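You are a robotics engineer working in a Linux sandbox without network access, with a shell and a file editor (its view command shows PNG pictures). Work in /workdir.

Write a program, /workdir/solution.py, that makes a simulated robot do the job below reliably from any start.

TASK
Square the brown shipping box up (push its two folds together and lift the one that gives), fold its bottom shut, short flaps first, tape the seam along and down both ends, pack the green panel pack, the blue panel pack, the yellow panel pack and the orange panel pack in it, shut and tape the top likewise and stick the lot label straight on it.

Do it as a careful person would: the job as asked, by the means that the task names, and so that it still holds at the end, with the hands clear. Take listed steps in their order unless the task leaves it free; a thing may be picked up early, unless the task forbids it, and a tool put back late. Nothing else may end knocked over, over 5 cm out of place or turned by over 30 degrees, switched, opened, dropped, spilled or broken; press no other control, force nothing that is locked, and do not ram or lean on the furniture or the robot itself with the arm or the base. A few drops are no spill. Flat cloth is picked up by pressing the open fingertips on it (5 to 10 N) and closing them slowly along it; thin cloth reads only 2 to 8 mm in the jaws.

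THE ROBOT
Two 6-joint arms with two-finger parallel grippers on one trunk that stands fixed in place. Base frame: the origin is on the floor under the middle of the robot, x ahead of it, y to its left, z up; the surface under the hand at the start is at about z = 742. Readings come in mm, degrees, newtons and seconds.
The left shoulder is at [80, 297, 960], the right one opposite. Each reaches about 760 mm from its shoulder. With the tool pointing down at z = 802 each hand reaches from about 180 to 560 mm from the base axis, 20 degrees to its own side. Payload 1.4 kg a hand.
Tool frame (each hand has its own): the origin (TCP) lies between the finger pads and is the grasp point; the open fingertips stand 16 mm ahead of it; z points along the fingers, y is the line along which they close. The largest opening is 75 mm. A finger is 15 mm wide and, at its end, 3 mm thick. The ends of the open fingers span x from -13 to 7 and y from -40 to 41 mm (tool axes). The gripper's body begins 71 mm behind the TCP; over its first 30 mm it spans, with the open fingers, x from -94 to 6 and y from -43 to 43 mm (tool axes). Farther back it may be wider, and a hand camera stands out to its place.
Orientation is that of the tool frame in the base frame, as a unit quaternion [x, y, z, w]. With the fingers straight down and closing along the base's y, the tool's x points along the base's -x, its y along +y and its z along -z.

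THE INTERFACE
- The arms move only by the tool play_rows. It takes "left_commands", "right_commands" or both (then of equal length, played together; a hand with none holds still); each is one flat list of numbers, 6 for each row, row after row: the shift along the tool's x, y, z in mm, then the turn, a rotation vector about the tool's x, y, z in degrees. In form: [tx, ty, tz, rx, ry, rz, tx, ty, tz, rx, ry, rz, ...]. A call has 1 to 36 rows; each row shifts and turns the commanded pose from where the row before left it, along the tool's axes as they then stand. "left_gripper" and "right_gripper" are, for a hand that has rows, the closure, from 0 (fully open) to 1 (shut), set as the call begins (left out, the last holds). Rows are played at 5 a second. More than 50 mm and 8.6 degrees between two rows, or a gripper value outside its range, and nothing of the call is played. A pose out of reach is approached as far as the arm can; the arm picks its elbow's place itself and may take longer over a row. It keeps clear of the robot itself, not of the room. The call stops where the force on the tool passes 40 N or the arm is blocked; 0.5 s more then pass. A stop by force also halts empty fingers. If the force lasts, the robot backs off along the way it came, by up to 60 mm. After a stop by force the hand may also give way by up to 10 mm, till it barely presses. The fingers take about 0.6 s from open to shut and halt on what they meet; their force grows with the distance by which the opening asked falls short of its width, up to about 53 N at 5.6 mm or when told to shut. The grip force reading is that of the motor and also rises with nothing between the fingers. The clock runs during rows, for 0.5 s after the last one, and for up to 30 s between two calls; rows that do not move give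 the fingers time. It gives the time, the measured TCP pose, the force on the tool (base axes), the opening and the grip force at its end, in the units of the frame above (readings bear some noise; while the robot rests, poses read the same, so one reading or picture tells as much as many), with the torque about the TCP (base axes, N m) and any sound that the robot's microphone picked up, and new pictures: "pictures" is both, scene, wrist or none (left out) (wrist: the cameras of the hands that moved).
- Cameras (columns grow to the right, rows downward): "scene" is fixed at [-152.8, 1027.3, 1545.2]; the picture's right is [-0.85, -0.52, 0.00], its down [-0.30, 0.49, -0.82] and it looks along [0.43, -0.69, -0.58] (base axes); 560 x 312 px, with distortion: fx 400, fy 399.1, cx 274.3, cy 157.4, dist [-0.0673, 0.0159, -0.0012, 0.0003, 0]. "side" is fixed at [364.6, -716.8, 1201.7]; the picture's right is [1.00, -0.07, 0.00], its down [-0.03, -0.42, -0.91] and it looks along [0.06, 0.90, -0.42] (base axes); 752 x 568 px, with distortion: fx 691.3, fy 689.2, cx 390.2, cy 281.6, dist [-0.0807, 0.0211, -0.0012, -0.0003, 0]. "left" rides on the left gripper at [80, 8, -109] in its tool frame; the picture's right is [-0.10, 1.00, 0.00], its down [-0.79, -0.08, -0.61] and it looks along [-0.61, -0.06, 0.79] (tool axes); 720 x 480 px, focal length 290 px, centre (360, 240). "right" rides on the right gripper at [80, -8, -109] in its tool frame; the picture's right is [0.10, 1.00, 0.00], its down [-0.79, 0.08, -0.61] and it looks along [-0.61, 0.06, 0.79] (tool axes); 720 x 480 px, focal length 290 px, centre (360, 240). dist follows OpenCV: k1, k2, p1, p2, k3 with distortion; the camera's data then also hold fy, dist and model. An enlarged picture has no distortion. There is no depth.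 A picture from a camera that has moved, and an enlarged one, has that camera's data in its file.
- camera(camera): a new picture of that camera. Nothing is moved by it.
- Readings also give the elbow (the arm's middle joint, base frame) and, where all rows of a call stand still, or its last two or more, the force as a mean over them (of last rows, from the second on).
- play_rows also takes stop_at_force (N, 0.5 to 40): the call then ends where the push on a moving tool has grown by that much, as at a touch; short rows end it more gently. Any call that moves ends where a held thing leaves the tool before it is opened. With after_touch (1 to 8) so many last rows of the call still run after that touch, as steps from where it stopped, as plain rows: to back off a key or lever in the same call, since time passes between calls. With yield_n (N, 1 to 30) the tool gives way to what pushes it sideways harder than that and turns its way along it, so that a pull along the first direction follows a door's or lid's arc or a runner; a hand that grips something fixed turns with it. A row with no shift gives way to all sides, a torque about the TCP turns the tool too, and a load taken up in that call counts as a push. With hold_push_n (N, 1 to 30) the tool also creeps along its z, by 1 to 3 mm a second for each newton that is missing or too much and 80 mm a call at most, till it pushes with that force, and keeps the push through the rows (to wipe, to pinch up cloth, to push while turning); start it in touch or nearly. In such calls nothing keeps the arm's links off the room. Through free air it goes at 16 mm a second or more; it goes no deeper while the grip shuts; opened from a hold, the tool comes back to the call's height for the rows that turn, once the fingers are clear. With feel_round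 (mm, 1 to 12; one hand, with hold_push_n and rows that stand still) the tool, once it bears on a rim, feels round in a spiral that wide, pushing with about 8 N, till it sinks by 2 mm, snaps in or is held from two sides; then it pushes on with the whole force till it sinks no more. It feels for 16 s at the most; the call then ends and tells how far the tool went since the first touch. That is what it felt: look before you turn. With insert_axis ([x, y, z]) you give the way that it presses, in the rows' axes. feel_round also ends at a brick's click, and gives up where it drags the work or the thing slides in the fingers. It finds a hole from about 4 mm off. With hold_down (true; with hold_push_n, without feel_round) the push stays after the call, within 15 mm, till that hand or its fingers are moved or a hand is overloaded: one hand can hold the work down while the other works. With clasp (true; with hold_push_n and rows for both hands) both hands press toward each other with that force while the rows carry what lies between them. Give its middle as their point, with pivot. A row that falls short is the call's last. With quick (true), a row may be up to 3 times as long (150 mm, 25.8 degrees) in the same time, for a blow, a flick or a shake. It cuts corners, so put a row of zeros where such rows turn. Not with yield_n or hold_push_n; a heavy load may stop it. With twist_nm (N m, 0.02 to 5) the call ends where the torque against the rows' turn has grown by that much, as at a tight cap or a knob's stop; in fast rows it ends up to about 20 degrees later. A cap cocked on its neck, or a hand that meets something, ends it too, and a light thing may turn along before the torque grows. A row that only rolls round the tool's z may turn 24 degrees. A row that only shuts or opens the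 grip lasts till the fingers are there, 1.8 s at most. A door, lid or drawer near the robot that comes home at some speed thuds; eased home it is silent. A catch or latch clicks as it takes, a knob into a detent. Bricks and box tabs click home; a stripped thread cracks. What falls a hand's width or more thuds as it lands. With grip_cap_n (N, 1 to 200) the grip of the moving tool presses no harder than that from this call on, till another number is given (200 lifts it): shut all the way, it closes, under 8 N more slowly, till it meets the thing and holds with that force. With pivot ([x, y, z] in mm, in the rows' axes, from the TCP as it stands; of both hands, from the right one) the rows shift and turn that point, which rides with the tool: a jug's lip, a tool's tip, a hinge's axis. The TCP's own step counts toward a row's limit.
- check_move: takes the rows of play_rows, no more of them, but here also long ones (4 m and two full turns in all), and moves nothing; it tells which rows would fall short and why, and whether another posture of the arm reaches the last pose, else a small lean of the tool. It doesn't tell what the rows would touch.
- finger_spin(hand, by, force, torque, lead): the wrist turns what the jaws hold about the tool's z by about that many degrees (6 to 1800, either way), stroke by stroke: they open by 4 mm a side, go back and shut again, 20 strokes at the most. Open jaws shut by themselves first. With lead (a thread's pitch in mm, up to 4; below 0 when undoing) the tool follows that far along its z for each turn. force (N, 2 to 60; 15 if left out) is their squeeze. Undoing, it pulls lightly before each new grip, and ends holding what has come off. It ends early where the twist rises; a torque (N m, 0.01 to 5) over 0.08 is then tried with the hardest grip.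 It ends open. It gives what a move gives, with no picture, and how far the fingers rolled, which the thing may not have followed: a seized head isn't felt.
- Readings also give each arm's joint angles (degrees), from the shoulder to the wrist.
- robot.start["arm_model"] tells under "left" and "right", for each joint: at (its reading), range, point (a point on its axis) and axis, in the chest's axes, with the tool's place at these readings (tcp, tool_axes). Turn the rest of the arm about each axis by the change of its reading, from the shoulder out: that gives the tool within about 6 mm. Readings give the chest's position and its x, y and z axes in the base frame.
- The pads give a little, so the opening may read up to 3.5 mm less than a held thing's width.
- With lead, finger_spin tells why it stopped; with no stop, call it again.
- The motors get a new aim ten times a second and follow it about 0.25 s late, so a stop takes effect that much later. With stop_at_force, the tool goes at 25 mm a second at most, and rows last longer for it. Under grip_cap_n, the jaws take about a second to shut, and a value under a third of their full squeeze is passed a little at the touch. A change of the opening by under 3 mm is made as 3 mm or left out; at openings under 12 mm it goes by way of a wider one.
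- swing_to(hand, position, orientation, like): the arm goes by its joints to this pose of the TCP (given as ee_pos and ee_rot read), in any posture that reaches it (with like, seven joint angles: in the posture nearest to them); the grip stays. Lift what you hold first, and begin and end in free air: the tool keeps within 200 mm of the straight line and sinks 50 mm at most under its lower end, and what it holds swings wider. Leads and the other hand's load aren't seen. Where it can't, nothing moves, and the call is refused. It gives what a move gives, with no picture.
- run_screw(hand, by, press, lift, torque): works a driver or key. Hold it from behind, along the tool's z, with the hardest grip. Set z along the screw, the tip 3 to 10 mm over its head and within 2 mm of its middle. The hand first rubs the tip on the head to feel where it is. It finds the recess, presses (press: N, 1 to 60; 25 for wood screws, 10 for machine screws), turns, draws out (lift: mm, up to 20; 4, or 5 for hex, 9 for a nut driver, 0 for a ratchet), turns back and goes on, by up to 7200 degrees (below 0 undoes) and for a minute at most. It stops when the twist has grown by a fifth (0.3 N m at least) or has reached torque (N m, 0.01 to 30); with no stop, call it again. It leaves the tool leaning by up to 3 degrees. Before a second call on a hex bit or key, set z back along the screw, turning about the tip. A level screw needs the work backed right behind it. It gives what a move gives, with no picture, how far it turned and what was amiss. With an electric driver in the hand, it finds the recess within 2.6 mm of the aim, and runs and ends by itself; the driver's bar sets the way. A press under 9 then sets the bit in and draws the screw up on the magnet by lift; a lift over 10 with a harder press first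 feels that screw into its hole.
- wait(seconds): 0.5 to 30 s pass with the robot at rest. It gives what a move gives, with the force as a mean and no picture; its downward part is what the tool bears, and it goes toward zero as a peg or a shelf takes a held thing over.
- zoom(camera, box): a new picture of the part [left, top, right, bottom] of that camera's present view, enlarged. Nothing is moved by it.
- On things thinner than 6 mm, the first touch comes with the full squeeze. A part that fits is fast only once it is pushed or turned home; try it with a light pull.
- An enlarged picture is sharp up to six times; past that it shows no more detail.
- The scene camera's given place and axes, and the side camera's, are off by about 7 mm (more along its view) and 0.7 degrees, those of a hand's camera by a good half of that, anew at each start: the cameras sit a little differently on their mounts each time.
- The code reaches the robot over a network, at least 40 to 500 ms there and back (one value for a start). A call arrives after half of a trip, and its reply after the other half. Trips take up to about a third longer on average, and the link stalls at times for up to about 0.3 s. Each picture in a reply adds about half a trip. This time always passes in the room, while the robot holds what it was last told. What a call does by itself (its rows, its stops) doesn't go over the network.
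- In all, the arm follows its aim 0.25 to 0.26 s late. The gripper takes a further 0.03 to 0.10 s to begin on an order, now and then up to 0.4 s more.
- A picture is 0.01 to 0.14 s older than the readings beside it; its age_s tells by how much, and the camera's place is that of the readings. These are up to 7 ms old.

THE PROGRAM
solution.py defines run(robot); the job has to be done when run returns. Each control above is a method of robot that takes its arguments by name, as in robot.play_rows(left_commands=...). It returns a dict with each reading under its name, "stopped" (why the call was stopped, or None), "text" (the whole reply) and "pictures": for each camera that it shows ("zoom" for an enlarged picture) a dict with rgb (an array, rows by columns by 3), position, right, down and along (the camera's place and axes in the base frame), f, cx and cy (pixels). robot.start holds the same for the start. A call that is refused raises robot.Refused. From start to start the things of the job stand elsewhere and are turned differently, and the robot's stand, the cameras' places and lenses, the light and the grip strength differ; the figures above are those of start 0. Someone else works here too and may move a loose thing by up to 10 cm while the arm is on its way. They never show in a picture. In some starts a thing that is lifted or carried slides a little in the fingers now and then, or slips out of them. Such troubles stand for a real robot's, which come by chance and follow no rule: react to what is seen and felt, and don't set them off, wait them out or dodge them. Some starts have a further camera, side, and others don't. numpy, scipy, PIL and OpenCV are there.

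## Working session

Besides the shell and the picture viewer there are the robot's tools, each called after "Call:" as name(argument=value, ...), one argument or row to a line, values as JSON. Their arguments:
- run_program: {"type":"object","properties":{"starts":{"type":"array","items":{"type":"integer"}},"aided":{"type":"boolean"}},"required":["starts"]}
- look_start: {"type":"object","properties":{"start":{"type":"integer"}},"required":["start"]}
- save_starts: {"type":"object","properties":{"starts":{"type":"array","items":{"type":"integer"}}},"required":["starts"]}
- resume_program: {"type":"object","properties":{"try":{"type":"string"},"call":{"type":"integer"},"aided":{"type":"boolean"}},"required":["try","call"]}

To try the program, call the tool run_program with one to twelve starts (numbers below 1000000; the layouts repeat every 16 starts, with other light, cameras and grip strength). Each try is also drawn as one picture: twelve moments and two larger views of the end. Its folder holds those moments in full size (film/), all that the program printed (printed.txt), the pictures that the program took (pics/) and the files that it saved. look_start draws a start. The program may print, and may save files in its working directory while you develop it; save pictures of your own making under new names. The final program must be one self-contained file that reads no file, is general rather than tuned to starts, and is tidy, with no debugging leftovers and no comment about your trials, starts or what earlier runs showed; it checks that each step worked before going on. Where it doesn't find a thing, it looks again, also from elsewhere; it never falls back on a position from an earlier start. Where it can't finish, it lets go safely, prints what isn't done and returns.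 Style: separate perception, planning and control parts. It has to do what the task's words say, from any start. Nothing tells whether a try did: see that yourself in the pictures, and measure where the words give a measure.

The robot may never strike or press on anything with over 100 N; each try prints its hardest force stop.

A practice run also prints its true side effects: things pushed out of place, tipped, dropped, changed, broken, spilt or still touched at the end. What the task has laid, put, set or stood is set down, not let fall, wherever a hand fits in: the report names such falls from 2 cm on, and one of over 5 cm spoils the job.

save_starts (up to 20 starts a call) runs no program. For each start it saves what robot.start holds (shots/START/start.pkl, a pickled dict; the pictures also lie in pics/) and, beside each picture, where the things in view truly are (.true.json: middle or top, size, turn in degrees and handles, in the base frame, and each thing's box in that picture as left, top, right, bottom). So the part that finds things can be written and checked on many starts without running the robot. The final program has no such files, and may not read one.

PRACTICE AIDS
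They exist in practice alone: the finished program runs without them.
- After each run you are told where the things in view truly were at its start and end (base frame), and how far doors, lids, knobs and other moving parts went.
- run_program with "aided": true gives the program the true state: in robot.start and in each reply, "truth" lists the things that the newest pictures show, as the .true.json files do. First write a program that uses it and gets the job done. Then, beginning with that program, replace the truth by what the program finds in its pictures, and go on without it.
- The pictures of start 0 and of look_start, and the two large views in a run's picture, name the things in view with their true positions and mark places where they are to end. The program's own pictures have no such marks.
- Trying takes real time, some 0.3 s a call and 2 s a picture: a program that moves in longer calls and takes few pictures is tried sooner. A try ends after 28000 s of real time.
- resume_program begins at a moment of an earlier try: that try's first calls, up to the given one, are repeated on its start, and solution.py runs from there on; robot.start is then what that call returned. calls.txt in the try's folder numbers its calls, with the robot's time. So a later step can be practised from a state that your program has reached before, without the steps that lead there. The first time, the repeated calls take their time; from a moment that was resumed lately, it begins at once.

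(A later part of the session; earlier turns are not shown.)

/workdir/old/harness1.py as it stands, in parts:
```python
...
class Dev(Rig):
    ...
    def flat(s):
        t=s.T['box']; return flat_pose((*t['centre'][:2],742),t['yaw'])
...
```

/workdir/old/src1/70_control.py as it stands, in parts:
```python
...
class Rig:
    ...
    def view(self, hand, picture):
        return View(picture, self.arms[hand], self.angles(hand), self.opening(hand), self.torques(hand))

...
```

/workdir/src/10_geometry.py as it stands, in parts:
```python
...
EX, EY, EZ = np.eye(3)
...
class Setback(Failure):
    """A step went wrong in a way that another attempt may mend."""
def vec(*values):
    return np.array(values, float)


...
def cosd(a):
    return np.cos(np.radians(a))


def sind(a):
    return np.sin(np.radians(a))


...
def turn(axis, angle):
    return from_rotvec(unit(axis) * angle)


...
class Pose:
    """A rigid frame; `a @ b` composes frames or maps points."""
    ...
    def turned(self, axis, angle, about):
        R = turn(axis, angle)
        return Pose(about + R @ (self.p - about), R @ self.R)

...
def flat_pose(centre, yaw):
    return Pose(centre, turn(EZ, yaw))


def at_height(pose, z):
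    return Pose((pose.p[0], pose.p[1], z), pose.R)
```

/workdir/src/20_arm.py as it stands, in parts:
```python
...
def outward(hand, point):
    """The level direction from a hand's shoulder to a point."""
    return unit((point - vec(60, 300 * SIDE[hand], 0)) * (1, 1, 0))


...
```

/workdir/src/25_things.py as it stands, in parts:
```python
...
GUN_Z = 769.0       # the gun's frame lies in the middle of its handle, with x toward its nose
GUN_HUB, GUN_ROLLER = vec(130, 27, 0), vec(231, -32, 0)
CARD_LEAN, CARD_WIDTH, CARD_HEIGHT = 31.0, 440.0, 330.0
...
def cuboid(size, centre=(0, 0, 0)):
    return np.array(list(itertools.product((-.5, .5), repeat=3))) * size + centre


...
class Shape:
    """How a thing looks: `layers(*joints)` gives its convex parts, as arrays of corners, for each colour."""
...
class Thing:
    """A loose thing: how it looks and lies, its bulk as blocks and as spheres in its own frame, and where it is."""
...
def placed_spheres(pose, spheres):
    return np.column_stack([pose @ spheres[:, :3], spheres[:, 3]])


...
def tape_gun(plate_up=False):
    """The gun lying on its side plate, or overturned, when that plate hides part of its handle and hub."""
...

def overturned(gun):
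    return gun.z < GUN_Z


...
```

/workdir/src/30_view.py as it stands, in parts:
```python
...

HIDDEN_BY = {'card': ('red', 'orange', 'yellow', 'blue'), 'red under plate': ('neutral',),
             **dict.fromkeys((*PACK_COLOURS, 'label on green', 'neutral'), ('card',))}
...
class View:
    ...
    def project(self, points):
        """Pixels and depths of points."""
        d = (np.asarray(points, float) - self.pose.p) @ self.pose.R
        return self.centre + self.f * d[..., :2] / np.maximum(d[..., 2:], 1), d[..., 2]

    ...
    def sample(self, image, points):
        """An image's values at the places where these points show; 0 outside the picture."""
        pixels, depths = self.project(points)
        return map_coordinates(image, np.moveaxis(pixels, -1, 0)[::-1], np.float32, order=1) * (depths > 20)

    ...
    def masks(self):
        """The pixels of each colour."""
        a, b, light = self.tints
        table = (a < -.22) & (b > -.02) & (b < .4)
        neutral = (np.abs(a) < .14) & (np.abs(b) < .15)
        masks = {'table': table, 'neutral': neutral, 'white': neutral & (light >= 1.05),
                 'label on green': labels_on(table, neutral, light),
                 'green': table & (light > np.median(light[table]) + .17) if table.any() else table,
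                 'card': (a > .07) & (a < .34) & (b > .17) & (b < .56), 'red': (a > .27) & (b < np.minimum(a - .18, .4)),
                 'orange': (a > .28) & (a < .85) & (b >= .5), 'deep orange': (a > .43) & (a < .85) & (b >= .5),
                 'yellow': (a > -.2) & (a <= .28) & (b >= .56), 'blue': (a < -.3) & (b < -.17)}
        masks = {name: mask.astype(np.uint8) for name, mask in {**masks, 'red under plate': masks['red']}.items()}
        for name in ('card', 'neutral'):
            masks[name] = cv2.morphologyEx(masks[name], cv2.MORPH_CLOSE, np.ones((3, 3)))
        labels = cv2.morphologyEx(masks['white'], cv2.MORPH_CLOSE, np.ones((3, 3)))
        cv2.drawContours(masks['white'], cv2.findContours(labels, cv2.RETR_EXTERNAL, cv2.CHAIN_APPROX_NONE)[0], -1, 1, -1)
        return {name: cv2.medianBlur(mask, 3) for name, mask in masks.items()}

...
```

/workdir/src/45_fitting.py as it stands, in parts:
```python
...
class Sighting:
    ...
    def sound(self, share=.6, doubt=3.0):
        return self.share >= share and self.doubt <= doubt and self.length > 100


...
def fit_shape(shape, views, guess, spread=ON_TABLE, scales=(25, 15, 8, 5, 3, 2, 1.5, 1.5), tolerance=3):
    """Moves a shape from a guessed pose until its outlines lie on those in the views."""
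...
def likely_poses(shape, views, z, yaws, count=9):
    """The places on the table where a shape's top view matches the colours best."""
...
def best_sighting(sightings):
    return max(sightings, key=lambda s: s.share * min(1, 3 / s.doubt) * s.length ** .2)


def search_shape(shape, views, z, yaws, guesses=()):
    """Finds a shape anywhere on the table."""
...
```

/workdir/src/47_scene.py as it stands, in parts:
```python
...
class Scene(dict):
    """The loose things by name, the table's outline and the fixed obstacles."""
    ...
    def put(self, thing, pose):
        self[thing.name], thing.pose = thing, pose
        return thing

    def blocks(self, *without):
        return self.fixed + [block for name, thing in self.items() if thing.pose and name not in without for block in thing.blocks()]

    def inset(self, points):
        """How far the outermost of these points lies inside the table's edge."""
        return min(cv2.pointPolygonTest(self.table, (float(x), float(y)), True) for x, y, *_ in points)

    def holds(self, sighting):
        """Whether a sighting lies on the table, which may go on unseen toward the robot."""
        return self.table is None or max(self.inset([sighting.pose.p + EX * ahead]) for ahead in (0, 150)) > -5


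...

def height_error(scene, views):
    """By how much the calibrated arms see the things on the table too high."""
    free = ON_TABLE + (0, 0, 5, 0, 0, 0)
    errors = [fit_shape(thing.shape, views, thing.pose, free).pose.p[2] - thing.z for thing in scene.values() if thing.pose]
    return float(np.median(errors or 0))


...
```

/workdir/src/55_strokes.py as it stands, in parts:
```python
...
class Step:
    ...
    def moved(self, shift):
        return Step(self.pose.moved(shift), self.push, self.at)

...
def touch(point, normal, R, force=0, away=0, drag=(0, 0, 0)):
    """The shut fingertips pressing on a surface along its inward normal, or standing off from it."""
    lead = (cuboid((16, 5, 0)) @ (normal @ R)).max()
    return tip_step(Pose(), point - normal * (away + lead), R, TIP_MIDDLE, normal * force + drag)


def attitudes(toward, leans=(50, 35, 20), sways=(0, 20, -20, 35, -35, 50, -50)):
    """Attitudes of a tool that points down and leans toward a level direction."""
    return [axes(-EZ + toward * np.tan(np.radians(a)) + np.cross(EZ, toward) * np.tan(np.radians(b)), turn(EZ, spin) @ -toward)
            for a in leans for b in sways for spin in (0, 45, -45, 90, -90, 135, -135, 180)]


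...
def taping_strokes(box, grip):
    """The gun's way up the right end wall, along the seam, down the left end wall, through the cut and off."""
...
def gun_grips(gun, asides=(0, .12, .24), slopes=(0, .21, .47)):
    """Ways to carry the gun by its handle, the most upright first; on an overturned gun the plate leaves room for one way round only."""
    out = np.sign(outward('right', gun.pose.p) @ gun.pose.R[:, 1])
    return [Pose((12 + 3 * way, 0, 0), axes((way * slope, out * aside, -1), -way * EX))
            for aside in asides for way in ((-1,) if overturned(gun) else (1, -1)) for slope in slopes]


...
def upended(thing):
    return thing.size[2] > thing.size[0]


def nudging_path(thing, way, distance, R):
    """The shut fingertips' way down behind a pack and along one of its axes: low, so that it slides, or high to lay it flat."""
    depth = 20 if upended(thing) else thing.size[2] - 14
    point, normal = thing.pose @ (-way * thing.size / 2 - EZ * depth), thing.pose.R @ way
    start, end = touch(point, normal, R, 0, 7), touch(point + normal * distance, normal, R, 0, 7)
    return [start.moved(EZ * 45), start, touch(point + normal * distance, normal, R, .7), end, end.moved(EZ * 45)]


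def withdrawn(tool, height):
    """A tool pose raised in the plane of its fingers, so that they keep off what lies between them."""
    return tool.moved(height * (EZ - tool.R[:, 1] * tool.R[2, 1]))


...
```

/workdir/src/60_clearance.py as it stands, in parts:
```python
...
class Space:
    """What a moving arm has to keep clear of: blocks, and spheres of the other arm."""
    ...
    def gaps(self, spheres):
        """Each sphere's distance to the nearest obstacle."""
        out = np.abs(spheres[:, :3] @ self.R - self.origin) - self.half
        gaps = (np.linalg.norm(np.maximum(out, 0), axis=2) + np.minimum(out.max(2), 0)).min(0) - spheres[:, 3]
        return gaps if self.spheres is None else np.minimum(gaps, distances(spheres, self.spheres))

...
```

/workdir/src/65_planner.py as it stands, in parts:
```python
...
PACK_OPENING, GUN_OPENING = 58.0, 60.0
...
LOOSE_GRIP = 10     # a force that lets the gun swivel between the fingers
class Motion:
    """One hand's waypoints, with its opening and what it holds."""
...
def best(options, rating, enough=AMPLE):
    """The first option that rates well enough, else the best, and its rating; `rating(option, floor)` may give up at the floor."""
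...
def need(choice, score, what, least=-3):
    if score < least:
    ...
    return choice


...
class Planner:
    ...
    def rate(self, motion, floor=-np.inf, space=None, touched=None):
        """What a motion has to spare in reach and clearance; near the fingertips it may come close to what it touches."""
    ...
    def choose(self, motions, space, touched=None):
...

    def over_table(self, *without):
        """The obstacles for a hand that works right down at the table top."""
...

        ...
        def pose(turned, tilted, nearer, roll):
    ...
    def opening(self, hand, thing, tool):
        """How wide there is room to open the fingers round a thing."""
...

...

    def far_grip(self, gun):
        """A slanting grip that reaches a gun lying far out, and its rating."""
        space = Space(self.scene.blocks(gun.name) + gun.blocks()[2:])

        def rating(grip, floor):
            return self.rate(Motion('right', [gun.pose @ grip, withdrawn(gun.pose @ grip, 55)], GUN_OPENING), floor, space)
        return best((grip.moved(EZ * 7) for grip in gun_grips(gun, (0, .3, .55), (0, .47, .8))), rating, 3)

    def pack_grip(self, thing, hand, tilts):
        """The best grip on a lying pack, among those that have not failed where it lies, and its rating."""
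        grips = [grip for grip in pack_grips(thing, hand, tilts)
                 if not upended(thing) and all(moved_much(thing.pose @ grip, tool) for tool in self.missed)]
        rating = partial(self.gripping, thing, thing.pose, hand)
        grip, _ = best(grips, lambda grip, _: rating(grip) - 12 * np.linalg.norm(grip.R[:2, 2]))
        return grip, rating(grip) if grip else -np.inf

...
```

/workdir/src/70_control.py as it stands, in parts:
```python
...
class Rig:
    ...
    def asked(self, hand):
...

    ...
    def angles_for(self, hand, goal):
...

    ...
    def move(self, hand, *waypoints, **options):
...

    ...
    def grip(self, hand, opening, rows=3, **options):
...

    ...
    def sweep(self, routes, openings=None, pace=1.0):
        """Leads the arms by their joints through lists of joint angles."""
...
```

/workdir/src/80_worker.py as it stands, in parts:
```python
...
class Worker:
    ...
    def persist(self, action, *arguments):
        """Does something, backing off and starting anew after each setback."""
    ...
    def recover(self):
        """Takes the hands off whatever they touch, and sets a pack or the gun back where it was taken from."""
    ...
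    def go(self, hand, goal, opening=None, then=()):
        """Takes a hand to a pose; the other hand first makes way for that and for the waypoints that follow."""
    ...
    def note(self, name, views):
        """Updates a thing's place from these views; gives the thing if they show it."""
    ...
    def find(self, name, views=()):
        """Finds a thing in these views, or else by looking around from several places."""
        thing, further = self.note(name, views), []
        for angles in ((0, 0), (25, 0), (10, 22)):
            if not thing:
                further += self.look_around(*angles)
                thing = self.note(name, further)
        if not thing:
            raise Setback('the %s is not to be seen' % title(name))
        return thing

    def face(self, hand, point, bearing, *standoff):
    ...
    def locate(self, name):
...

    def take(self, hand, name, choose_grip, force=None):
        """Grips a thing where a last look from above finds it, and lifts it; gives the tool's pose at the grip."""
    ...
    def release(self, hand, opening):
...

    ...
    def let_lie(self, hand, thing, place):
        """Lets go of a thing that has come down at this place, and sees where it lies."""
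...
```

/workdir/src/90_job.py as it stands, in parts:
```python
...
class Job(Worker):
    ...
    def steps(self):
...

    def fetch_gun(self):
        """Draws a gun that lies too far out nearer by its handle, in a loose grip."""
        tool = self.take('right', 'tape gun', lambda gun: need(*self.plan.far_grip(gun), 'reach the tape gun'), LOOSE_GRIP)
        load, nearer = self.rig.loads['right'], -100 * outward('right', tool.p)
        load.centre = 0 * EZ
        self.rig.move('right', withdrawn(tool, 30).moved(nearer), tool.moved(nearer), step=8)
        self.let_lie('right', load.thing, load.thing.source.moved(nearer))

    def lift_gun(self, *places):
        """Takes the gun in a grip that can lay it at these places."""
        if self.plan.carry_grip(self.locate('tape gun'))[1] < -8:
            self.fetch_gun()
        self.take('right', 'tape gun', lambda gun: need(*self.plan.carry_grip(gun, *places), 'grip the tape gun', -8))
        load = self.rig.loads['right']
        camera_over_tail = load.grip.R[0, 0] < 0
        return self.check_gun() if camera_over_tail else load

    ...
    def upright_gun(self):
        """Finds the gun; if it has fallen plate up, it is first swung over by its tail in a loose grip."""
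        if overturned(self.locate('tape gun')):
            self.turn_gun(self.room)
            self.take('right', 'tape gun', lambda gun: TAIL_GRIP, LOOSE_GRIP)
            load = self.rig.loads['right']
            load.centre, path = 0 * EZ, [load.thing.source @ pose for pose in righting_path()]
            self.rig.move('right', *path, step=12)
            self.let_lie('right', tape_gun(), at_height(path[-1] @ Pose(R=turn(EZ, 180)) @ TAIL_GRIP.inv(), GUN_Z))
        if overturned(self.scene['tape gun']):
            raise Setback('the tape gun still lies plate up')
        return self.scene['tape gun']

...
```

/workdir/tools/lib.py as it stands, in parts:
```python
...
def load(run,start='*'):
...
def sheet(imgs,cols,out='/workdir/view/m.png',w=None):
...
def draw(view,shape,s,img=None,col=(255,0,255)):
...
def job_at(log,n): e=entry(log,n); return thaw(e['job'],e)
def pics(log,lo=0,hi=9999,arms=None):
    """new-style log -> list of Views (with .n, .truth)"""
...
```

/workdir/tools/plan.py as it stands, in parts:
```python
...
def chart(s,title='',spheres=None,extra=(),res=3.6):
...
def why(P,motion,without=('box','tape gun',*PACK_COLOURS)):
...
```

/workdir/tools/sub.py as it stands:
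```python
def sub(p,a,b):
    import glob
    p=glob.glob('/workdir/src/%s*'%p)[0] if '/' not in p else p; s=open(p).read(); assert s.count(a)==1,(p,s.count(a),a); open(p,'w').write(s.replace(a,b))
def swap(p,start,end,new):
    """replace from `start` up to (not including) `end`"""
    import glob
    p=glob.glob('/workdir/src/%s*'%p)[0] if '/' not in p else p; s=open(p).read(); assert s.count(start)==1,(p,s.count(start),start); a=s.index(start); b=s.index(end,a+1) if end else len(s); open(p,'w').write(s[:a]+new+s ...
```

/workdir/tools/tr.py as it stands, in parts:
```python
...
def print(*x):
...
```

View /workdir/view/m.png

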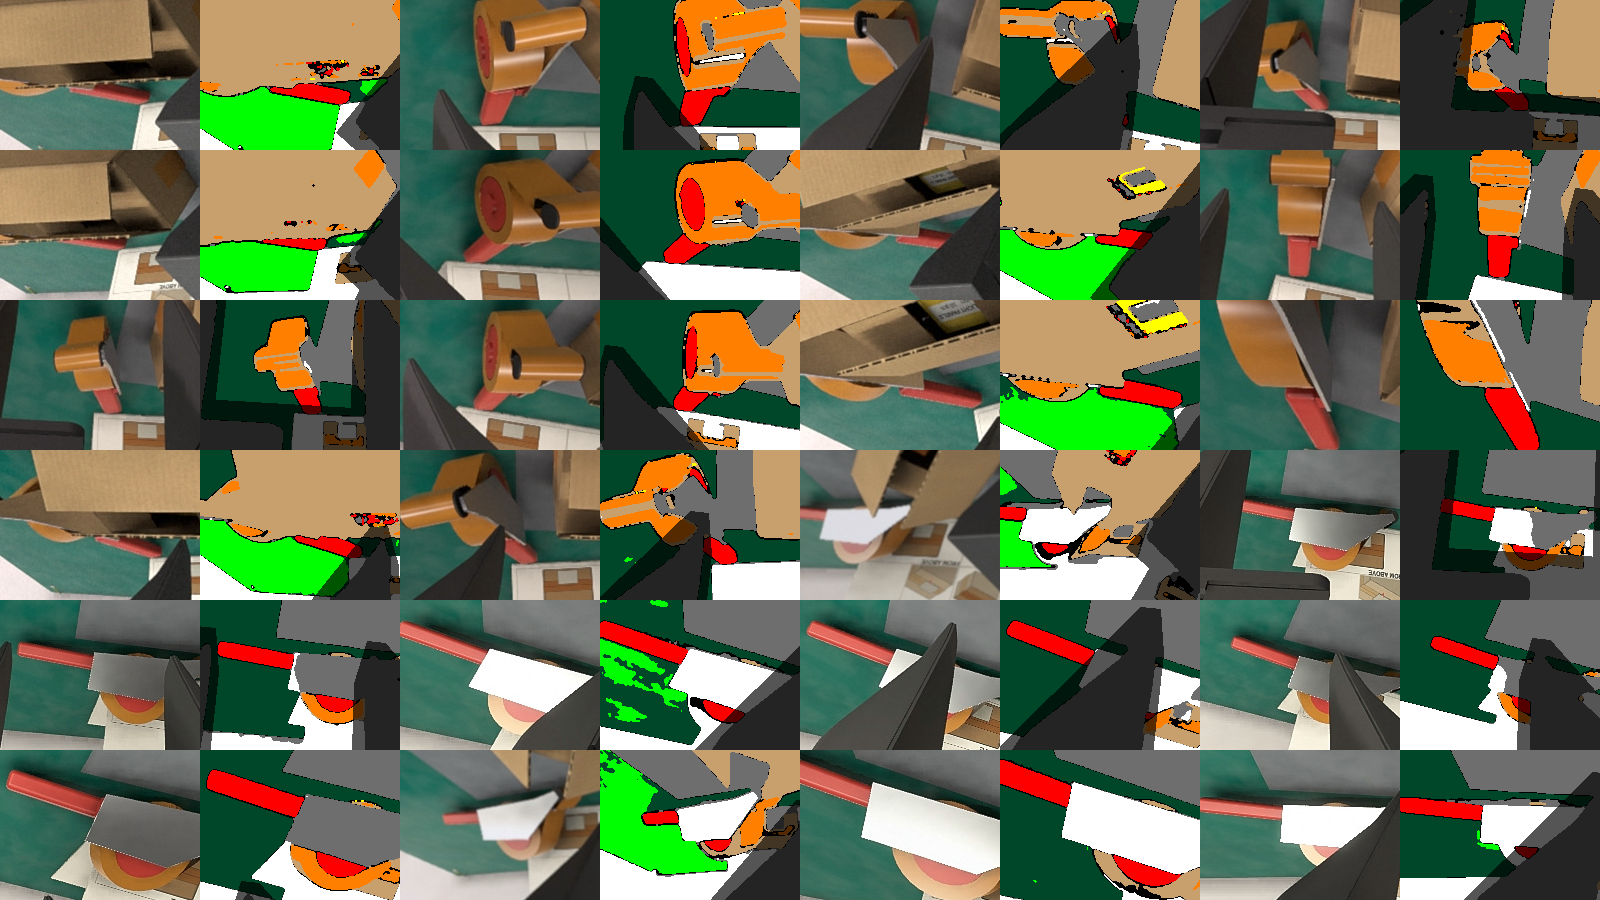

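```bash
cd /workdir && cat > /tmp/e.py <<'E'
exec(open('tools/sub.py').read())
sub('25',"""def overturned(gun):
    return gun.z < GUN_Z
""",'''def propped_gun():
    """The gun leaning on something or standing on its roll, known only by its handle, which slopes up from the table."""
    def layers(slope):
        return {'red behind roll': [Pose((-54, 0, -16), turn(EY, -slope)) @ cuboid((104, 25, 22), (50, 0, 0))]}
    spheres = [(x, 0, 0, 18) for x in (-45, -20, 5, 30, 55)] + [(x, y, 20, 45) for x in (115, 190) for y in (-35, 35)]
    return Thing('tape gun', Shape(layers, [14], [8]), GUN_Z + 1, range(0, 360, 6), [((130, 26, 44), (5, 0, -7)), ((160, 110, 150), (155, 0, 45))],
                 np.array(spheres, float), 4.4, (95, 0, 20))


def overturned(gun):
    return gun.z < GUN_Z


def propped(gun):
    return gun.z > GUN_Z
''')
sub('30',"'red under plate': ('neutral',),","'red under plate': ('neutral',), 'red behind roll': ('orange', 'card'),")
sub('30',"{**masks, 'red under plate': masks['red']}","{**masks, 'red under plate': masks['red'], 'red behind roll': masks['red']}")
sub('47',"def height_error(",'''def propped_pose(views):
    """Where a gun is that does not lie flat, from its handle and from the end at which the roll shows; None if it is not seen."""
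    gun, roll = propped_gun(), cuboid((50, 40, 30), (120, 0, 25))
    handle = search_shape(gun.shape, views, gun.z, gun.yaws).pose
    guess = max((handle @ flat_pose((0, 0, 0), yaw) for yaw in (0, 180)),
                key=lambda pose: sum(view.sample(view.masks['orange'] * view.clear, pose @ roll).sum() for view in views))
    sighting = fit_shape(gun.shape, views, guess)
    return at_height(sighting.pose, gun.z) if sighting.sound() else None


def height_error(''')
E
python3 /tmp/e.py; cat > /tmp/a.py <<'E'
exec(open('tools/lib.py').read())
for run,st,lo,hi in ((113,193,528,999),(112,199,755,999),(101,165,330,355),(113,193,486,511),(110,203,297,368)):
    L=load(run,st); vs=pics(L,lo,hi); t=time.time()
    g=propped_gun(); s=search_shape(g.shape,vs,g.z,g.yaws); print(run,len(vs),s.pose.p,round(s.pose.yaw),s.joints,round(s.share,2),round(s.doubt,1),round(s.length))
    p=propped_pose(vs); T=[e['truth']['red tape gun'] for e in L if 'red tape gun' in e['truth'] and e['n']<=hi][-1]
    s=fit_shape(g.shape,vs,p) if p else None
    print('   ',p and (p.p,round(p.yaw),s.joints,round(s.share,2)),T['handles'],T['yaw'],T['tilt'],round(time.time()-t))
E
python3 /tmp/a.py
```

```text
113 24 [ 599.1 -185.6  770.4] 27 [0.7] 0.38 1.4 774
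    (array([ 586.6, -185. ,  770. ]), -160, array([20.5]), np.float64(0.85)) [[593.0, -183.0, 772.0]] -162.0 90 2
112 24 [ 587.6 -421.8  771. ] 98 [17.2] 0.45 0.7 1513
    None [[604.0, -420.0, 765.0]] 85.0 133 2
101 9 [ 722.7 -348.5  770.1] -22 [3.6] 0.73 1.3 537
    (array([ 722.5, -352.9,  770. ]), 165, array([10.5]), np.float64(0.6)) [[717.0, -347.0, 761.0]] 162.0 176 1
113 8 [ 485.4 -263.5  771.8] -140 [11.2] 0.7 1.6 640
    (array([ 485. , -263.6,  770. ]), -140, array([11.7]), np.float64(0.69)) [[477.0, -271.0, 769.0]] -136.0 0 1
110 24 [ 486.3 -523.5  773. ] 58 [12.2] 0.73 1.3 1878
    (array([ 485.8, -523.5,  770. ]), 57, array([13.1]), np.float64(0.72)) [[468.0, -540.0, 769.0]] 46.0 0 2
```

```bash
cd /workdir && cat > /tmp/a.py <<'E'
exec(open('tools/lib.py').read())
ims=[]
for run,st,lo,hi in ((113,193,528,999),(112,199,755,999),(101,165,330,355)):
    L=load(run,st); vs=pics(L,lo,hi); t=time.time()
    T=[e['truth']['red tape gun'] for e in L if 'red tape gun' in e['truth'] and e['n']<=hi][-1]
    g=propped_gun(); print(run,T['handles'],T['yaw'])
    for k,p in enumerate([flat_pose((*T['handles'][0][:2],770),T['yaw'])]+likely_poses(g.shape,vs,g.z,g.yaws,4)):
        s=fit_shape(g.shape,vs,p); print('  ',p.p,round(p.yaw),'->',s.pose.p,round(s.pose.yaw),s.joints,round(s.share,2),round(s.doubt,1),round(s.length),end=' | ')
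        s=fit_shape(g.shape,vs,p,vec(15,10,1.5,0,0,6),(8,5,3,2,1.5,1.5)); print(s.pose.p,round(s.pose.yaw),s.joints,round(s.share,2),round(s.doubt,1),round(s.length))
        if run==112 and k==0:
            for v in vs:
                px,d=v.project(s.pose.p)
                if d>50 and v.sample(v.clear,s.pose.p[None])[0]>.5:
                    x,y=int(np.clip(px[0]-100,0,520)),int(np.clip(px[1]-75,0,330)); ims.append(draw(v,g.shape,s)[y:y+150,x:x+200])
sheet(ims,6)
E
python3 /tmp/a.py
```

```text
113 [[593.0, -183.0, 772.0]] -162.0
   [ 593. -183.  770.] -162 -> [ 587.  -184.8  767.3] -160 [20.5] 0.86 0.8 1736 | [ 587.9 -184.4  766.7] -161 [20.9] 0.86 0.8 1750
   [ 544. -204.  770.] 30 -> [ 560.8 -196.6  770.3] 22 [11.2] 0.24 2.8 418 | [ 548.1 -202.7  770.1] 27 [13.7] 0.27 3.5 397
   [ 516. -220.  770.] -156 -> [ 531.8 -210.7  770. ] -160 [13.6] 0.17 4.0 151 | [ 518.7 -216.9  770.1] -158 [12.9] 0.19 5.1 132
   [ 476. -240.  770.] 24 -> [ 499.6 -221.   770. ] 23 [15.7] 0.4 9.2 132 | [ 475.9 -232.4  770.1] 24 [15.5] 0.21 8.4 108
   [ 572. -188.  770.] 36 -> [ 599.1 -185.6  770.4] 27 [0.7] 0.38 1.4 774 | [ 583.5 -189.4  770.5] 32 [8.1] 0.34 1.7 654
112 [[604.0, -420.0, 765.0]] 85.0
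   [ 604. -420.  770.] 85 -> [ 592.4 -421.   769.8] 104 [18.2] 0.31 1.2 1005 | [ 601.7 -422.1  770.7] 89 [14.8] 0.34 1.0 1242
   [ 576. -412.  770.] 78 -> [ 587.6 -421.8  771. ] 98 [17.2] 0.45 0.7 1513 | [ 572.3 -408.8  770.2] 81 [21.8] 0.23 1.2 854
   [ 572. -440.  770.] -96 -> [ 599.9 -437.5  770.8] -84 [5.7] 0.2 1.2 814 | [ 574.1 -434.   770.5] -92 [16.5] 0.15 2.5 626
   [ 580. -384.  770.] 84 -> [ 587.2 -412.3  771.5] 98 [19.] 0.39 1.1 1348 | [ 571.8 -390.3  768.9] 87 [6.9] 0.26 1.6 1023
   [572. 792. 770.] -102 -> [572. 794. 770.] -102 [14.1] 0.0 59.6 0 | [572.  792.1 770. ] -102 [14.1] 0.0 15.0 0
101 [[717.0, -347.0, 761.0]] 162.0
   [ 717. -347.  770.] 162 -> [ 720.4 -352.9  770.1] 167 [10.9] 0.61 2.0 401 | [ 720.  -350.7  770.4] 164 [8.2] 0.59 2.1 423
   [ 612. -252.  770.] -18 -> [ 639.7 -222.9  770.1] -37 [15.1] 0.1 11.5 55 | [ 609.8 -255.8  769.9] -18 [10.9] 0.18 14.2 45
   [ 676. -356.  770.] -12 -> [ 721.3 -347.9  770. ] -22 [4.1] 0.71 1.5 540 | [ 681.1 -352.4  770.3] -17 [16.2] 0.29 3.6 221
   [348. -40. 770.] 126 -> [345.9 -48.9 770. ] 124 [14.] 0.0 31.9 0 | [346.5 -41.9 770. ] 125 [13.9] 0.0 13.4 0
   [ 704. -360.  770.] -18 -> [ 722.7 -348.5  770.1] -22 [3.6] 0.73 1.3 537 | [ 701.7 -352.9  769.9] -16 [12.6] 0.36 2.7 273
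```

View /workdir/view/m.png

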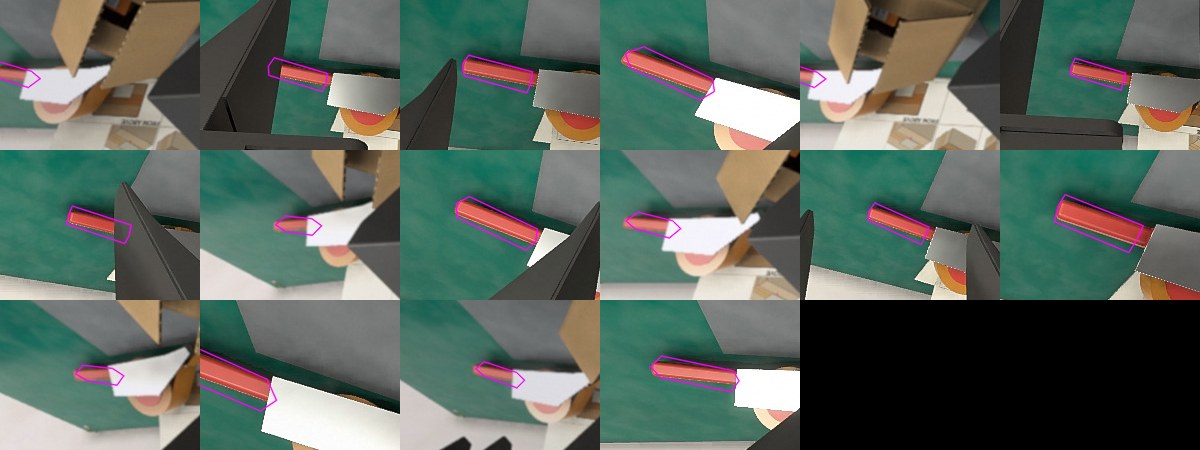

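```bash
cd /workdir && sed -n 108,131p src/10_geometry.py; cat > /tmp/e.py <<'E'
exec(open('tools/sub.py').read())
swap('25',"def propped_gun():","def overturned",'''def propped_gun(joints=(10, 0)):
    """The gun leaning on something or standing on its roll, known only by its handle, which has a slope and a rise."""
    bar = np.array([(x, 12.5 * cosd(a), 12.5 * sind(a)) for x in (-56, 44) for a in range(0, 360, 45)])
    shape = Shape(lambda slope, rise: {'red behind roll': [Pose(EZ * rise, turn(EY, -slope)) @ bar]}, joints, (10, 8))
    spheres = [(x, 0, 0, 18) for x in (-45, -20, 5, 30, 55)] + [(x, y, 20, 45) for x in (115, 190) for y in (-35, 35)]
    return Thing('tape gun', shape, GUN_Z + 1, range(0, 360, 6), [((130, 26, 44), (5, 0, -7)), ((140, 90, 150), (170, 0, 45))],
                 np.array(spheres, float), 4.4, (95, 0, 20))


''')
swap('47',"def propped_pose(","def height_error(",'''def find_propped_gun(views, scene):
    """Notes a gun that does not lie flat, from its handle and from the end at which the roll shows; None if it is not seen."""
    gun, roll = propped_gun(), cuboid((50, 40, 30), (120, 0, 25))

    def orange(pose):
        return sum(view.sample(view.masks['orange'] * view.clear, pose @ roll).sum() for view in views)
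    guesses = [max(pose, pose @ flat_pose((0, 0, 0), 180), key=orange) for pose in likely_poses(gun.shape, views, gun.z, gun.yaws)]
    sighting = best_sighting([fit_shape(gun.shape, views, guess, tolerance=5) for guess in guesses])
    return scene.put(propped_gun(sighting.joints), at_height(sighting.pose, gun.z)) if sighting.sound() and scene.holds(sighting) else None


''')
E
python3 /tmp/e.py; cat > /tmp/a.py <<'E'
exec(open('tools/lib.py').read())
for run,st,lo,hi in ((113,193,528,999),(112,199,755,999),(101,165,330,355),(113,193,486,511),(110,203,297,368),(87,151,294,380)):
    L=load(run,st); vs=pics(L,lo,hi); t=time.time()
    g=find_propped_gun(vs,job_at(L,-1).scene); T=[e['truth']['red tape gun'] for e in L if 'red tape gun' in e['truth'] and e['n']<=hi][-1]
    s=fit_shape(g.shape,vs,g.pose,tolerance=5) if g else None
    print(run,len(vs),g and (g.pose.p,round(g.pose.yaw),s.joints,round(s.share,2)),T.get('handles'),T['yaw'],T['tilt'],round(time.time()-t))
E
python3 /tmp/a.py
```

```text
    def moved(self, shift):
        return Pose(self.p + shift, self.R)

    def turned(self, axis, angle, about):
        R = turn(axis, angle)
        return Pose(about + R @ (self.p - about), R @ self.R)

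    def blend(self, other, part):
        return Pose(self.p + (other.p - self.p) * part, self.R @ from_rotvec(to_rotvec(self.R.T @ other.R) * part))

    def gap(self, other):
        """Distance and angle to another frame."""
        return np.linalg.norm(other.p - self.p), np.linalg.norm(to_rotvec(self.R.T @ other.R))


def flat_pose(centre, yaw):
    return Pose(centre, turn(EZ, yaw))


def at_height(pose, z):
    return Pose((pose.p[0], pose.p[1], z), pose.R)


113 24 (array([ 591.4, -186.3,  770. ]), -152, array([21.6,  0.5]), np.float64(0.82)) [[593.0, -183.0, 772.0]] -162.0 90 2
112 24 (array([ 591.8, -435.2,  770. ]), -83, array([-14.6,   1.8]), np.float64(0.96)) [[604.0, -420.0, 765.0]] 85.0 133 1
101 9 (array([ 707.9, -350.5,  770. ]), 165, array([ 1.9, -8.5]), np.float64(0.79)) [[717.0, -347.0, 761.0]] 162.0 176 1
113 8 (array([ 478.9, -267.8,  770. ]), -137, array([3. , 6.3]), np.float64(0.71)) [[477.0, -271.0, 769.0]] -136.0 0 1
110 24 None [[468.0, -540.0, 769.0]] 46.0 0 1
87 29 None [[623.0, -392.0, 811.0]] -163.0 165 2
```

```bash
cd /workdir && cat > /tmp/e.py <<'E'
exec(open('tools/sub.py').read())
sub('47',"gun, roll = propped_gun(), cuboid((50, 40, 30), (120, 0, 25))","gun, roll = propped_gun(), np.array(list(itertools.product(range(90, 171, 20), range(-70, 71, 10), (0, 30))))")
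sub('47',"best_sighting([fit_shape(gun.shape, views, guess, tolerance=5) for guess in guesses])","best_sighting([fit_shape(gun.shape, views, fit_shape(gun.shape, views, guess).pose, tolerance=4) for guess in guesses])")
swap('65',"    def far_grip(","    def pack_grip(",'''    def fetching_grip(self, gun):
        """A slanting grip on a gun that lies far out, or on the tail of a propped one, and its rating."""
        space, offset = Space(self.scene.blocks(gun.name) + gun.blocks()[1:][-2:]), (-40, 0, -4) if propped(gun) else (0, 0, 7)

        def rating(grip, floor):
            return self.rate(Motion('right', [gun.pose @ grip, withdrawn(gun.pose @ grip, 55)], GUN_OPENING), floor, space)
        return best((grip.moved(offset) for grip in gun_grips(gun, (0, .3, .55), (0, .47, .8))), rating, 3)

    def fetching(self, gun, tool):
        """The shift that draws the gun nearer and clear of other things, and the tool's pose that tips it over there."""
        space = self.over_table(gun.name)

        def reach(pose, floor):
            return self.rate(Motion('right', [pose], GUN_OPENING), floor, space)

        def rating(shift, floor):
            spheres = placed_spheres(gun.source.moved(shift), gun.spheres)
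            return min(space.gaps(spheres).min(), self.scene.inset(spheres), reach(tool.moved(shift), floor))
        shift, _ = best((turn(EZ, aside) @ outward('right', tool.p) * -100 for aside in (0, 35, -35, 70, -70, 95, -95)), rating, 10)
        return shift, best((tool.turned(gun.source.R[:, 0], angle, tool.p).moved(shift + EZ * 12) for angle in (38, -38)), reach)[0]

''')
swap('90',"    def fetch_gun(","    def lift_gun(",'''    def fetch_gun(self):
        """Draws a gun that lies too far out, or is propped up, to a better place, and tips it over if it stands on its roll."""
        rig = self.rig
        tool = self.take('right', 'tape gun', lambda gun: need(*self.plan.fetching_grip(gun), 'reach the tape gun'), LOOSE_GRIP)
        gun, rig.loads['right'].centre = rig.loads['right'].thing, 0 * EZ
        shift, tipped = self.plan.fetching(gun, tool)
        rig.move('right', withdrawn(tool, 30).moved(shift), tool.moved(shift), step=8)
        if propped(gun) and rig.opening('right') > 26:
            rig.move('right', tipped, grip_cap_n=30)
        self.let_lie('right', tape_gun(overturned(gun)), gun.source.moved(shift))

''')
sub('80',"""                thing = self.note(name, further)
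        if not thing:
""","""                thing = self.note(name, further)
        if not thing and name == 'tape gun':
            thing = find_propped_gun(further, self.scene)
        if not thing:
""")
sub('90',"""        \"\"\"Finds the gun; if it has fallen plate up, it is first swung over by its tail in a loose grip.\"\"\"
        if overturned(self.locate('tape gun')):
""","""        \"\"\"Finds the gun; after a fall it is laid flat, and if the plate is then up, swung over by its tail in a loose grip.\"\"\"
        if propped(self.locate('tape gun')):
            self.fetch_gun()
        if overturned(self.scene['tape gun']):
""")
sub('90',"""        if overturned(self.scene['tape gun']):
            raise Setback('the tape gun still lies plate up')
""","""        if overturned(self.scene['tape gun']) or propped(self.scene['tape gun']):
            raise Setback('the tape gun does not lie on its plate')
""")
E
python3 /tmp/e.py; python3 /tmp/a.py
cat > dev/x9.py <<'E'
def main(job):
    SPY.step=11
    rig=job.rig
    rig.loads['right']=None
    job.scene['tape gun'].pose=None
    for part in (.95,.7,.85,.6):
        job.persist(job.take_gun_to_work)
        q0=rig.asked('right'); q1=rig.angles_for('right',taping_strokes(job.scene['box'].pose, rig.loads['right'].grip)['ready'][0])[0]
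        try:
            rig.sweep({'right':[q0+(q1-q0)*part]},None,.7)
            job.release('right',60)
        except Setback as e: print(e)
        rig.loads['right']=None
        rig.grip('right',60,6)
        job.recover()
        g=job.locate('tape gun'); print('fell',part,g.pose.p.round(),round(g.pose.yaw))
    job.persist(job.return_gun)
E
./build.py 113_193:529 dev/x9.py
```

```text
113 24 (array([ 593.7, -184.9,  770. ]), -152, array([21.6,  0.4]), np.float64(0.82)) [[593.0, -183.0, 772.0]] -162.0 90 2
112 24 (array([ 589.5, -423.5,  770. ]), 98, array([14.6,  5. ]), np.float64(0.96)) [[604.0, -420.0, 765.0]] 85.0 133 2
101 9 (array([ 723.6, -352.2,  770. ]), 164, array([12.5, -2.7]), np.float64(0.72)) [[717.0, -347.0, 761.0]] 162.0 176 1
113 8 (array([ 476.6, -269.8,  770. ]), -137, array([2.8, 6.4]), np.float64(0.71)) [[477.0, -271.0, 769.0]] -136.0 0 1
110 24 None [[468.0, -540.0, 769.0]] 46.0 0 2
87 29 None [[623.0, -392.0, 811.0]] -163.0 165 2
resume 113_start193 call 529 step 11
```

Call:
resume_program(
  try="113_start193",
  call=529,
  aided=true,
)

```text
start 193: the program crashed; ended at 1184 s after 72 calls; force stops 0; side effects: none; picture: runs/114_start193/film.png
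truly, at the start (base frame, mm): brown shipping box middle [466.0, 70.0, 744.0], turned -109.0 degrees; green panel pack middle [342.0, 334.0, 760.0], turned -118.0 degrees; brown shipping box inside top [424.0, 84.0, 820.0], turned -109.0 degrees; blue panel pack middle [492.0, 295.0, 760.0], turned -14.0 degrees; yellow panel pack middle [259.0, -202.0, 761.0], turned 96.0 degrees; orange panel pack middle [400.0, -230.0, 760.0], turned 170.0 degrees; lot label middle [507.0, 411.0, 815.0], turned -90.0 degrees; brown shipping box back bottom flap middle [333.0, -43.0, 753.0], turned to 0.0 degrees (shut 90.0, open 0.0); brown shipping box right bottom flap middle [325.0, -77.0, 746.0], turned to -0.0 degrees (shut 90.0, open 0.0); brown shipping box back wall middle [417.0, -72.0, 753.0], turned to 178.0 degrees (shut 90.0, open 0.0); brown shipping box front bottom flap middle [382.0, 99.0, 744.0], turned to 0.0 degrees (shut 90.0, open 0.0); brown shipping box left bottom flap middle [398.0, 131.0, 750.0], turned to 0.0 degrees (shut 90.0, open 0.0); brown shipping box back top flap middle [501.0, -101.0, 753.0], turned to 0.0 degrees (shut 90.0, open 0.0); brown shipping box left wall middle [478.0, 103.0, 750.0], turned to 2.0 degrees (shut 90.0, open 0.0); brown shipping box front top flap middle [550.0, 40.0, 744.0], turned to 0.0 degrees (shut 90.0, open 0.0); brown shipping box left top flap middle [558.0, 75.0, 750.0], turned to 0.0 degrees (shut 90.0, open 0.0)
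truly, at the end (base frame, mm): brown shipping box middle [482.0, -17.0, 794.0], turned -92.0 degrees; yellow panel pack middle [436.0, -5.0, 808.0], turned -90.0 degrees; lot label middle [507.0, 411.0, 815.0], turned -90.0 degrees; brown shipping box back top flap middle [359.0, -20.0, 868.0], turned to 53.3 degrees (shut 90.0, open 0.0); brown shipping box right top flap middle [401.0, -92.0, 839.0], turned to 92.7 degrees (shut 90.0, open 0.0); brown shipping box left top flap middle [408.0, 55.0, 842.0], turned to 88.7 degrees (shut 90.0, open 0.0); brown shipping box right wall middle [401.0, -130.0, 794.0], turned to 87.4 degrees (shut 90.0, open 0.0); brown shipping box front top flap middle [453.0, -16.0, 870.0], turned to 49.1 degrees (shut 90.0, open 0.0); brown shipping box back wall middle [328.0, -19.0, 794.0], turned to 92.6 degrees (shut 90.0, open 0.0); brown shipping box left wall middle [408.0, 94.0, 794.0], turned to 87.4 degrees (shut 90.0, open 0.0); red tape gun middle [504.0, -211.0, 789.0], turned -162.0 degrees; label feeder middle [545.0, 411.0, 777.0], turned -90.0 degrees
truly, parts that move: brown shipping box back bottom flap turns from 90 (shut) to 0 (open) degrees: 0 at the start, 0 to 0 on the way, 0 at the end; brown shipping box right bottom flap turns from 90 (shut) to 0 (open) degrees: -0 at the start, -0 to 89.7 on the way, 89.7 at the end; brown shipping box back wall turns from 90 (shut) to 0 (open) degrees: 178 at the start, 92.6 to 178 on the way, 92.6 at the end; brown shipping box front bottom flap turns from 90 (shut) to 0 (open) degrees: 0 at the start, 0 to 0 on the way, 0 at the end; brown shipping box left bottom flap turns from 90 (shut) to 0 (open) degrees: 0 at the start, 0 to 89.7 on the way, 89.7 at the end; brown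 shipping box back top flap turns from 90 (shut) to 0 (open) degrees: 0 at the start, 0 to 53.3 on the way, 53.3 at the end; brown shipping box left wall turns from 90 (shut) to 0 (open) degrees: 2 at the start, 2 to 87.4 on the way, 87.4 at the end; brown shipping box front top flap turns from 90 (shut) to 0 (open) degrees: 0 at the start, 0 to 49.1 on the way, 49.1 at the end
[601] Trying again: there is no room or reach to reach the tape gun.
[601] EXC step 11 AttributeError("Can't get local object 'propped_gun.<locals>.<lambda>'")
[601] ['play:1871', 'call:1856', 'f:2791', 'snap:2787', 'freeze:2765']
Traceback (most recent call last):
  File "solution.py", line 2830, in run
    if 'job' not in spy.log[-1]: spy.snap()
                                 ~~~~~~~~^^
  File "solution.py", line 2787, in snap
    if s.job: s.log[-1].update(job=freeze(s.job),step=s.step)
                                   ~~~~~~^^^^^^^
  File "solution.py", line 2765, in freeze
    f=io.BytesIO(); _P(f).dump(o); return zlib.compress(f.getvalue())
                    ~~~~~~~~~~^^^
AttributeError: Can't get local object 'propped_gun.<locals>.<lambda>'
```

```bash
cd /workdir && cat > /tmp/e.py <<'E'
exec(open('tools/sub.py').read())
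swap('25',"def propped_gun(","def overturned",'''def handle_layers(slope, rise):
    bar = np.array([(x, 12.5 * cosd(a), 12.5 * sind(a)) for x in (-56, 44) for a in range(0, 360, 45)])
    return {'red behind roll': [Pose(EZ * rise, turn(EY, -slope)) @ bar]}


def propped_gun(slope=10, rise=0):
    """The gun leaning on something or standing on its roll, known only by its handle."""
    bulk = [((130, 26, 44), (5, 0, -7)), ((140, 90, 150), (170, 0, 45))]
    spheres = [(x, 0, 0, 18) for x in (-45, -20, 5, 30, 55)] + [(x, y, 20, 45) for x in (115, 190) for y in (-35, 35)]
    return Thing('tape gun', Shape(handle_layers, (slope, rise), (10, 8)), GUN_Z + 1, range(0, 360, 6), bulk,
                 np.array(spheres, float), 4.4, (95, 0, 20))


''')
sub('47',"propped_gun(sighting.joints)","propped_gun(*sighting.joints)")
sub('90',"'reach the tape gun'","'fetch the tape gun'")
E
python3 /tmp/e.py; cat > /tmp/b.py <<'E'
exec(open('tools/plan.py').read())
for run,st,lo in ((113,193,528),(112,199,755)):
    L=load(run,st); j=job_at(L,-1); P=j.plan; gun=find_propped_gun(pics(L,lo),j.scene)
    print(run,P.fetching_grip(gun)[1])
    rows=[]
    for off in (-40,-10,20):
        for g in gun_grips(gun,(0,.3,.55),(-.3,0,.47,.8)):
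            g=g.moved((off,0,-4+(off+40)*.3)); m=Motion('right',[gun.pose@g,withdrawn(gun.pose@g,55)],60)
            r=why(P,m,('tape gun',)); r2=P.rate(m,space=Space(gun.blocks()[1:]))
            rows.append((round(min(r[0],r2),1),off,g.R[:,2].round(2).tolist(),round(g.R[0,0],1),r[1],round(r2)))
    for r in sorted(rows)[::-1][:6]: print('  ',r)
sheet([chart(job_at(load(113,193),-1).scene,extra=find_propped_gun(pics(load(113,193),528),Scene()).blocks(),res=2)],1)
E
python3 /tmp/b.py
```

```text
113 -7.021062340696744
   (np.float64(-7.0), -40, [-0.38, 0.45, -0.81], np.float64(0.9), 'table/fing@0', -7)
   (np.float64(-9.8), -40, [-0.41, 0.26, -0.87], np.float64(0.9), 'table/fing@0', -10)
   (np.float64(-10.8), -40, [-0.43, 0.0, -0.91], np.float64(0.9), 'table/fing@0', -11)
   (np.float64(-19.9), -40, [-0.57, 0.39, -0.72], np.float64(0.8), 'table/fing@0', -20)
   (np.float64(-21.6), -40, [-0.61, 0.23, -0.76], np.float64(0.8), 'table/fing@0', -22)
   (np.float64(-22.4), -40, [-0.62, 0.0, -0.78], np.float64(0.8), 'table/fing@0', -22)
112 6.104591846079302
   (np.float64(11.5), 20, [0.28, -0.28, -0.92], np.float64(1.0), 'reach', 12)
   (np.float64(8.3), -10, [0.25, -0.47, -0.85], np.float64(1.0), 'table/fing@0', 20)
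   (np.float64(7.2), -40, [-0.29, -0.0, -0.96], np.float64(-1.0), 'table/fing@0', 7)
   (np.float64(7.0), -10, [0.28, -0.28, -0.92], np.float64(1.0), 'reach', 7)
   (np.float64(6.9), 20, [0.41, -0.26, -0.87], np.float64(-0.9), 'reach', 7)
   (np.float64(6.8), 20, [0.25, -0.47, -0.85], np.float64(1.0), 'table/fing@0', 7)
```

```bash
cd /workdir && grep -n "def touch" -A10 src/55_strokes.py; grep -n "def attitudes" -A8 src/55_strokes.py; cat > /tmp/e.py <<'E'
exec(open('tools/sub.py').read())
swap('55',"def nudging_path(","def withdrawn(",'''def pushing_path(point, normal, distance, R):
    """The shut fingertips' way down behind a point, on along a level direction and up again."""
    start, end = touch(point, normal, R, 0, 7), touch(point + normal * distance, normal, R, 0, 7)
    return [start.moved(EZ * 45), start, touch(point + normal * distance, normal, R, .7), end, end.moved(EZ * 45)]


def nudging_path(thing, way, distance, R):
    """A push along one of a pack's axes: low, so that it slides, or high to lay it flat."""
    depth = 20 if upended(thing) else thing.size[2] - 14
    return pushing_path(thing.pose @ (-way * thing.size / 2 - EZ * depth), thing.pose.R @ way, distance, R)


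''')
swap('65',"    def fetching_grip(","    def pack_grip(",'''    def fetching_grip(self, gun):
        """A slanting grip on a gun that lies far out or leans on something, and its rating."""
        space = Space(self.scene.blocks(gun.name) + gun.blocks()[2:])

        def rating(grip, floor):
            return self.rate(Motion('right', [gun.pose @ grip, withdrawn(gun.pose @ grip, 55)], GUN_OPENING), floor, space)
        return best((grip.moved((-back, 0, 6)) for back in (0, 30) for grip in gun_grips(gun, (0, .3, .55), (0, .47, .8))), rating, 3)

    def fetching(self, gun, tool):
        """The shift that draws the gripped gun nearer and clear of other things."""
        space = self.over_table(gun.name)

        def rating(shift, floor):
            spheres = placed_spheres(gun.source.moved(shift), gun.spheres)
            return min(space.gaps(spheres).min(), self.scene.inset(spheres), self.rate(Motion('right', [tool.moved(shift)]), floor, space))
        return best((turn(EZ, aside) @ outward('right', tool.p) * -100 for aside in (0, 35, -35, 70, -70, 95, -95)), rating, 10)[0]

    def toppling(self, gun):
        """The fingertips' motion that tips a gun standing on its roll over toward a free side, and its rating."""
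        space, roll = self.over_table(gun.name), gun.pose @ (110, 0, 60)

        def push(way):
            motions = (Motion('right', pushing_path(roll - way * 35, way, 65, R)) for R in attitudes(way, (5, 30), (0, 20, -20, 35, -35)))
            motion, score = self.choose(motions, space)
            return motion, min(score, space.gaps(placed_spheres(gun.pose.moved(way * 50), gun.spheres)).min() + 20)
        return max((push(side * gun.pose.R[:, 1]) for side in (-1, 1)), key=lambda plan: plan[1])

''')
sub('25',"bulk = [((130, 26, 44), (5, 0, -7)), ((140, 90, 150), (170, 0, 45))]","bulk = [((130, 26, 44), (5, 0, -7)), ((40, 60, 70), (60, 0, 8)), ((150, 70, 110), (155, 0, 28))]")
swap('90',"    def fetch_gun(","    def lift_gun(",'''    def fetch_gun(self):
        """Draws a gun that lies too far out, or leans on something, to a better place in a loose grip."""
        tool = self.take('right', 'tape gun', lambda gun: need(*self.plan.fetching_grip(gun), 'fetch the tape gun'), LOOSE_GRIP)
        load = self.rig.loads['right']
        load.centre, shift = 0 * EZ, self.plan.fetching(load.thing, tool)
        self.rig.move('right', withdrawn(tool, 30).moved(shift), tool.moved(shift), step=8)
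        self.let_lie('right', tape_gun(overturned(load.thing)), load.thing.source.moved(shift))

    def lay_gun_flat(self, gun):
        """Tips a gun that stands on its roll over, or else draws it away from what it leans on."""
        motion, score = self.plan.toppling(gun)
        if gun.joints[0] < STANDING_SLOPE - 3 or score < -5:
            self.fetch_gun()
        else:
            self.go('right', motion.steps[0], 0)
            self.rig.move('right', *motion.steps[1:], step=8)
            self.scene.put(tape_gun(), None)

''')
sub('90',"""            self.fetch_gun()
        if overturned(self.scene['tape gun']):
""","""            self.lay_gun_flat(self.scene['tape gun'])
        if overturned(self.locate('tape gun')):
""")
sub('25',"GUN_HUB, GUN_ROLLER =","STANDING_SLOPE = 21.5       # of the handle when the gun stands on its roll and tail\nGUN_HUB, GUN_ROLLER =")
E
python3 /tmp/e.py; cat > /tmp/b.py <<'E'
exec(open('tools/plan.py').read())
for run,st,lo in ((113,193,528),(112,199,755)):
    L=load(run,st); j=job_at(L,-1); P=j.plan; gun=find_propped_gun(pics(L,lo),j.scene)
    m,s=P.toppling(gun)
    print(run,P.fetching_grip(gun)[1],s,[x.pose.p for x in m.steps[1:3]])
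E
python3 /tmp/b.py; ./build.py 113_193:529 dev/x9.py
```

```text
57:def touch(point, normal, R, force=0, away=0, drag=(0, 0, 0)):
58-    """The shut fingertips pressing on a surface along its inward normal, or standing off from it."""
59-    lead = (cuboid((16, 5, 0)) @ (normal @ R)).max()
60-    return tip_step(Pose(), point - normal * (away + lead), R, TIP_MIDDLE, normal * force + drag)
61-
62-
63-def attitudes(toward, leans=(50, 35, 20), sways=(0, 20, -20, 35, -35, 50, -50)):
64-    """Attitudes of a tool that points down and leans toward a level direction."""
65-    return [axes(-EZ + toward * np.tan(np.radians(a)) + np.cross(EZ, toward) * np.tan(np.radians(b)), turn(EZ, spin) @ -toward)
66-            for a in leans for b in sways for spin in (0, 45, -45, 90, -90, 135, -135, 180)]
67-
63:def attitudes(toward, leans=(50, 35, 20), sways=(0, 20, -20, 35, -35, 50, -50)):
64-    """Attitudes of a tool that points down and leans toward a level direction."""
65-    return [axes(-EZ + toward * np.tan(np.radians(a)) + np.cross(EZ, toward) * np.tan(np.radians(b)), turn(EZ, spin) @ -toward)
66-            for a in leans for b in sways for spin in (0, 45, -45, 90, -90, 135, -135, 180)]
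67-
68-
69-def dragging_path(flat, goal, hand, force=8):
70-    """One hand's part in drawing the flat box over the table, with a fingertip on top that is steep enough to take it along."""
71-    def at(part, force=0, away=0, drag=(0, 0, 0)):
113 -22.586822883294417 20.0 [array([ 471. , -188.2,  845.7]), array([ 504.6, -251.9,  845.7])]
112 9.019706415971086 -25.852432548224954 [array([ 528.4, -318.3,  846. ]), array([ 599.7, -308.4,  846. ])]
resume 113_start193 call 529 step 11
```

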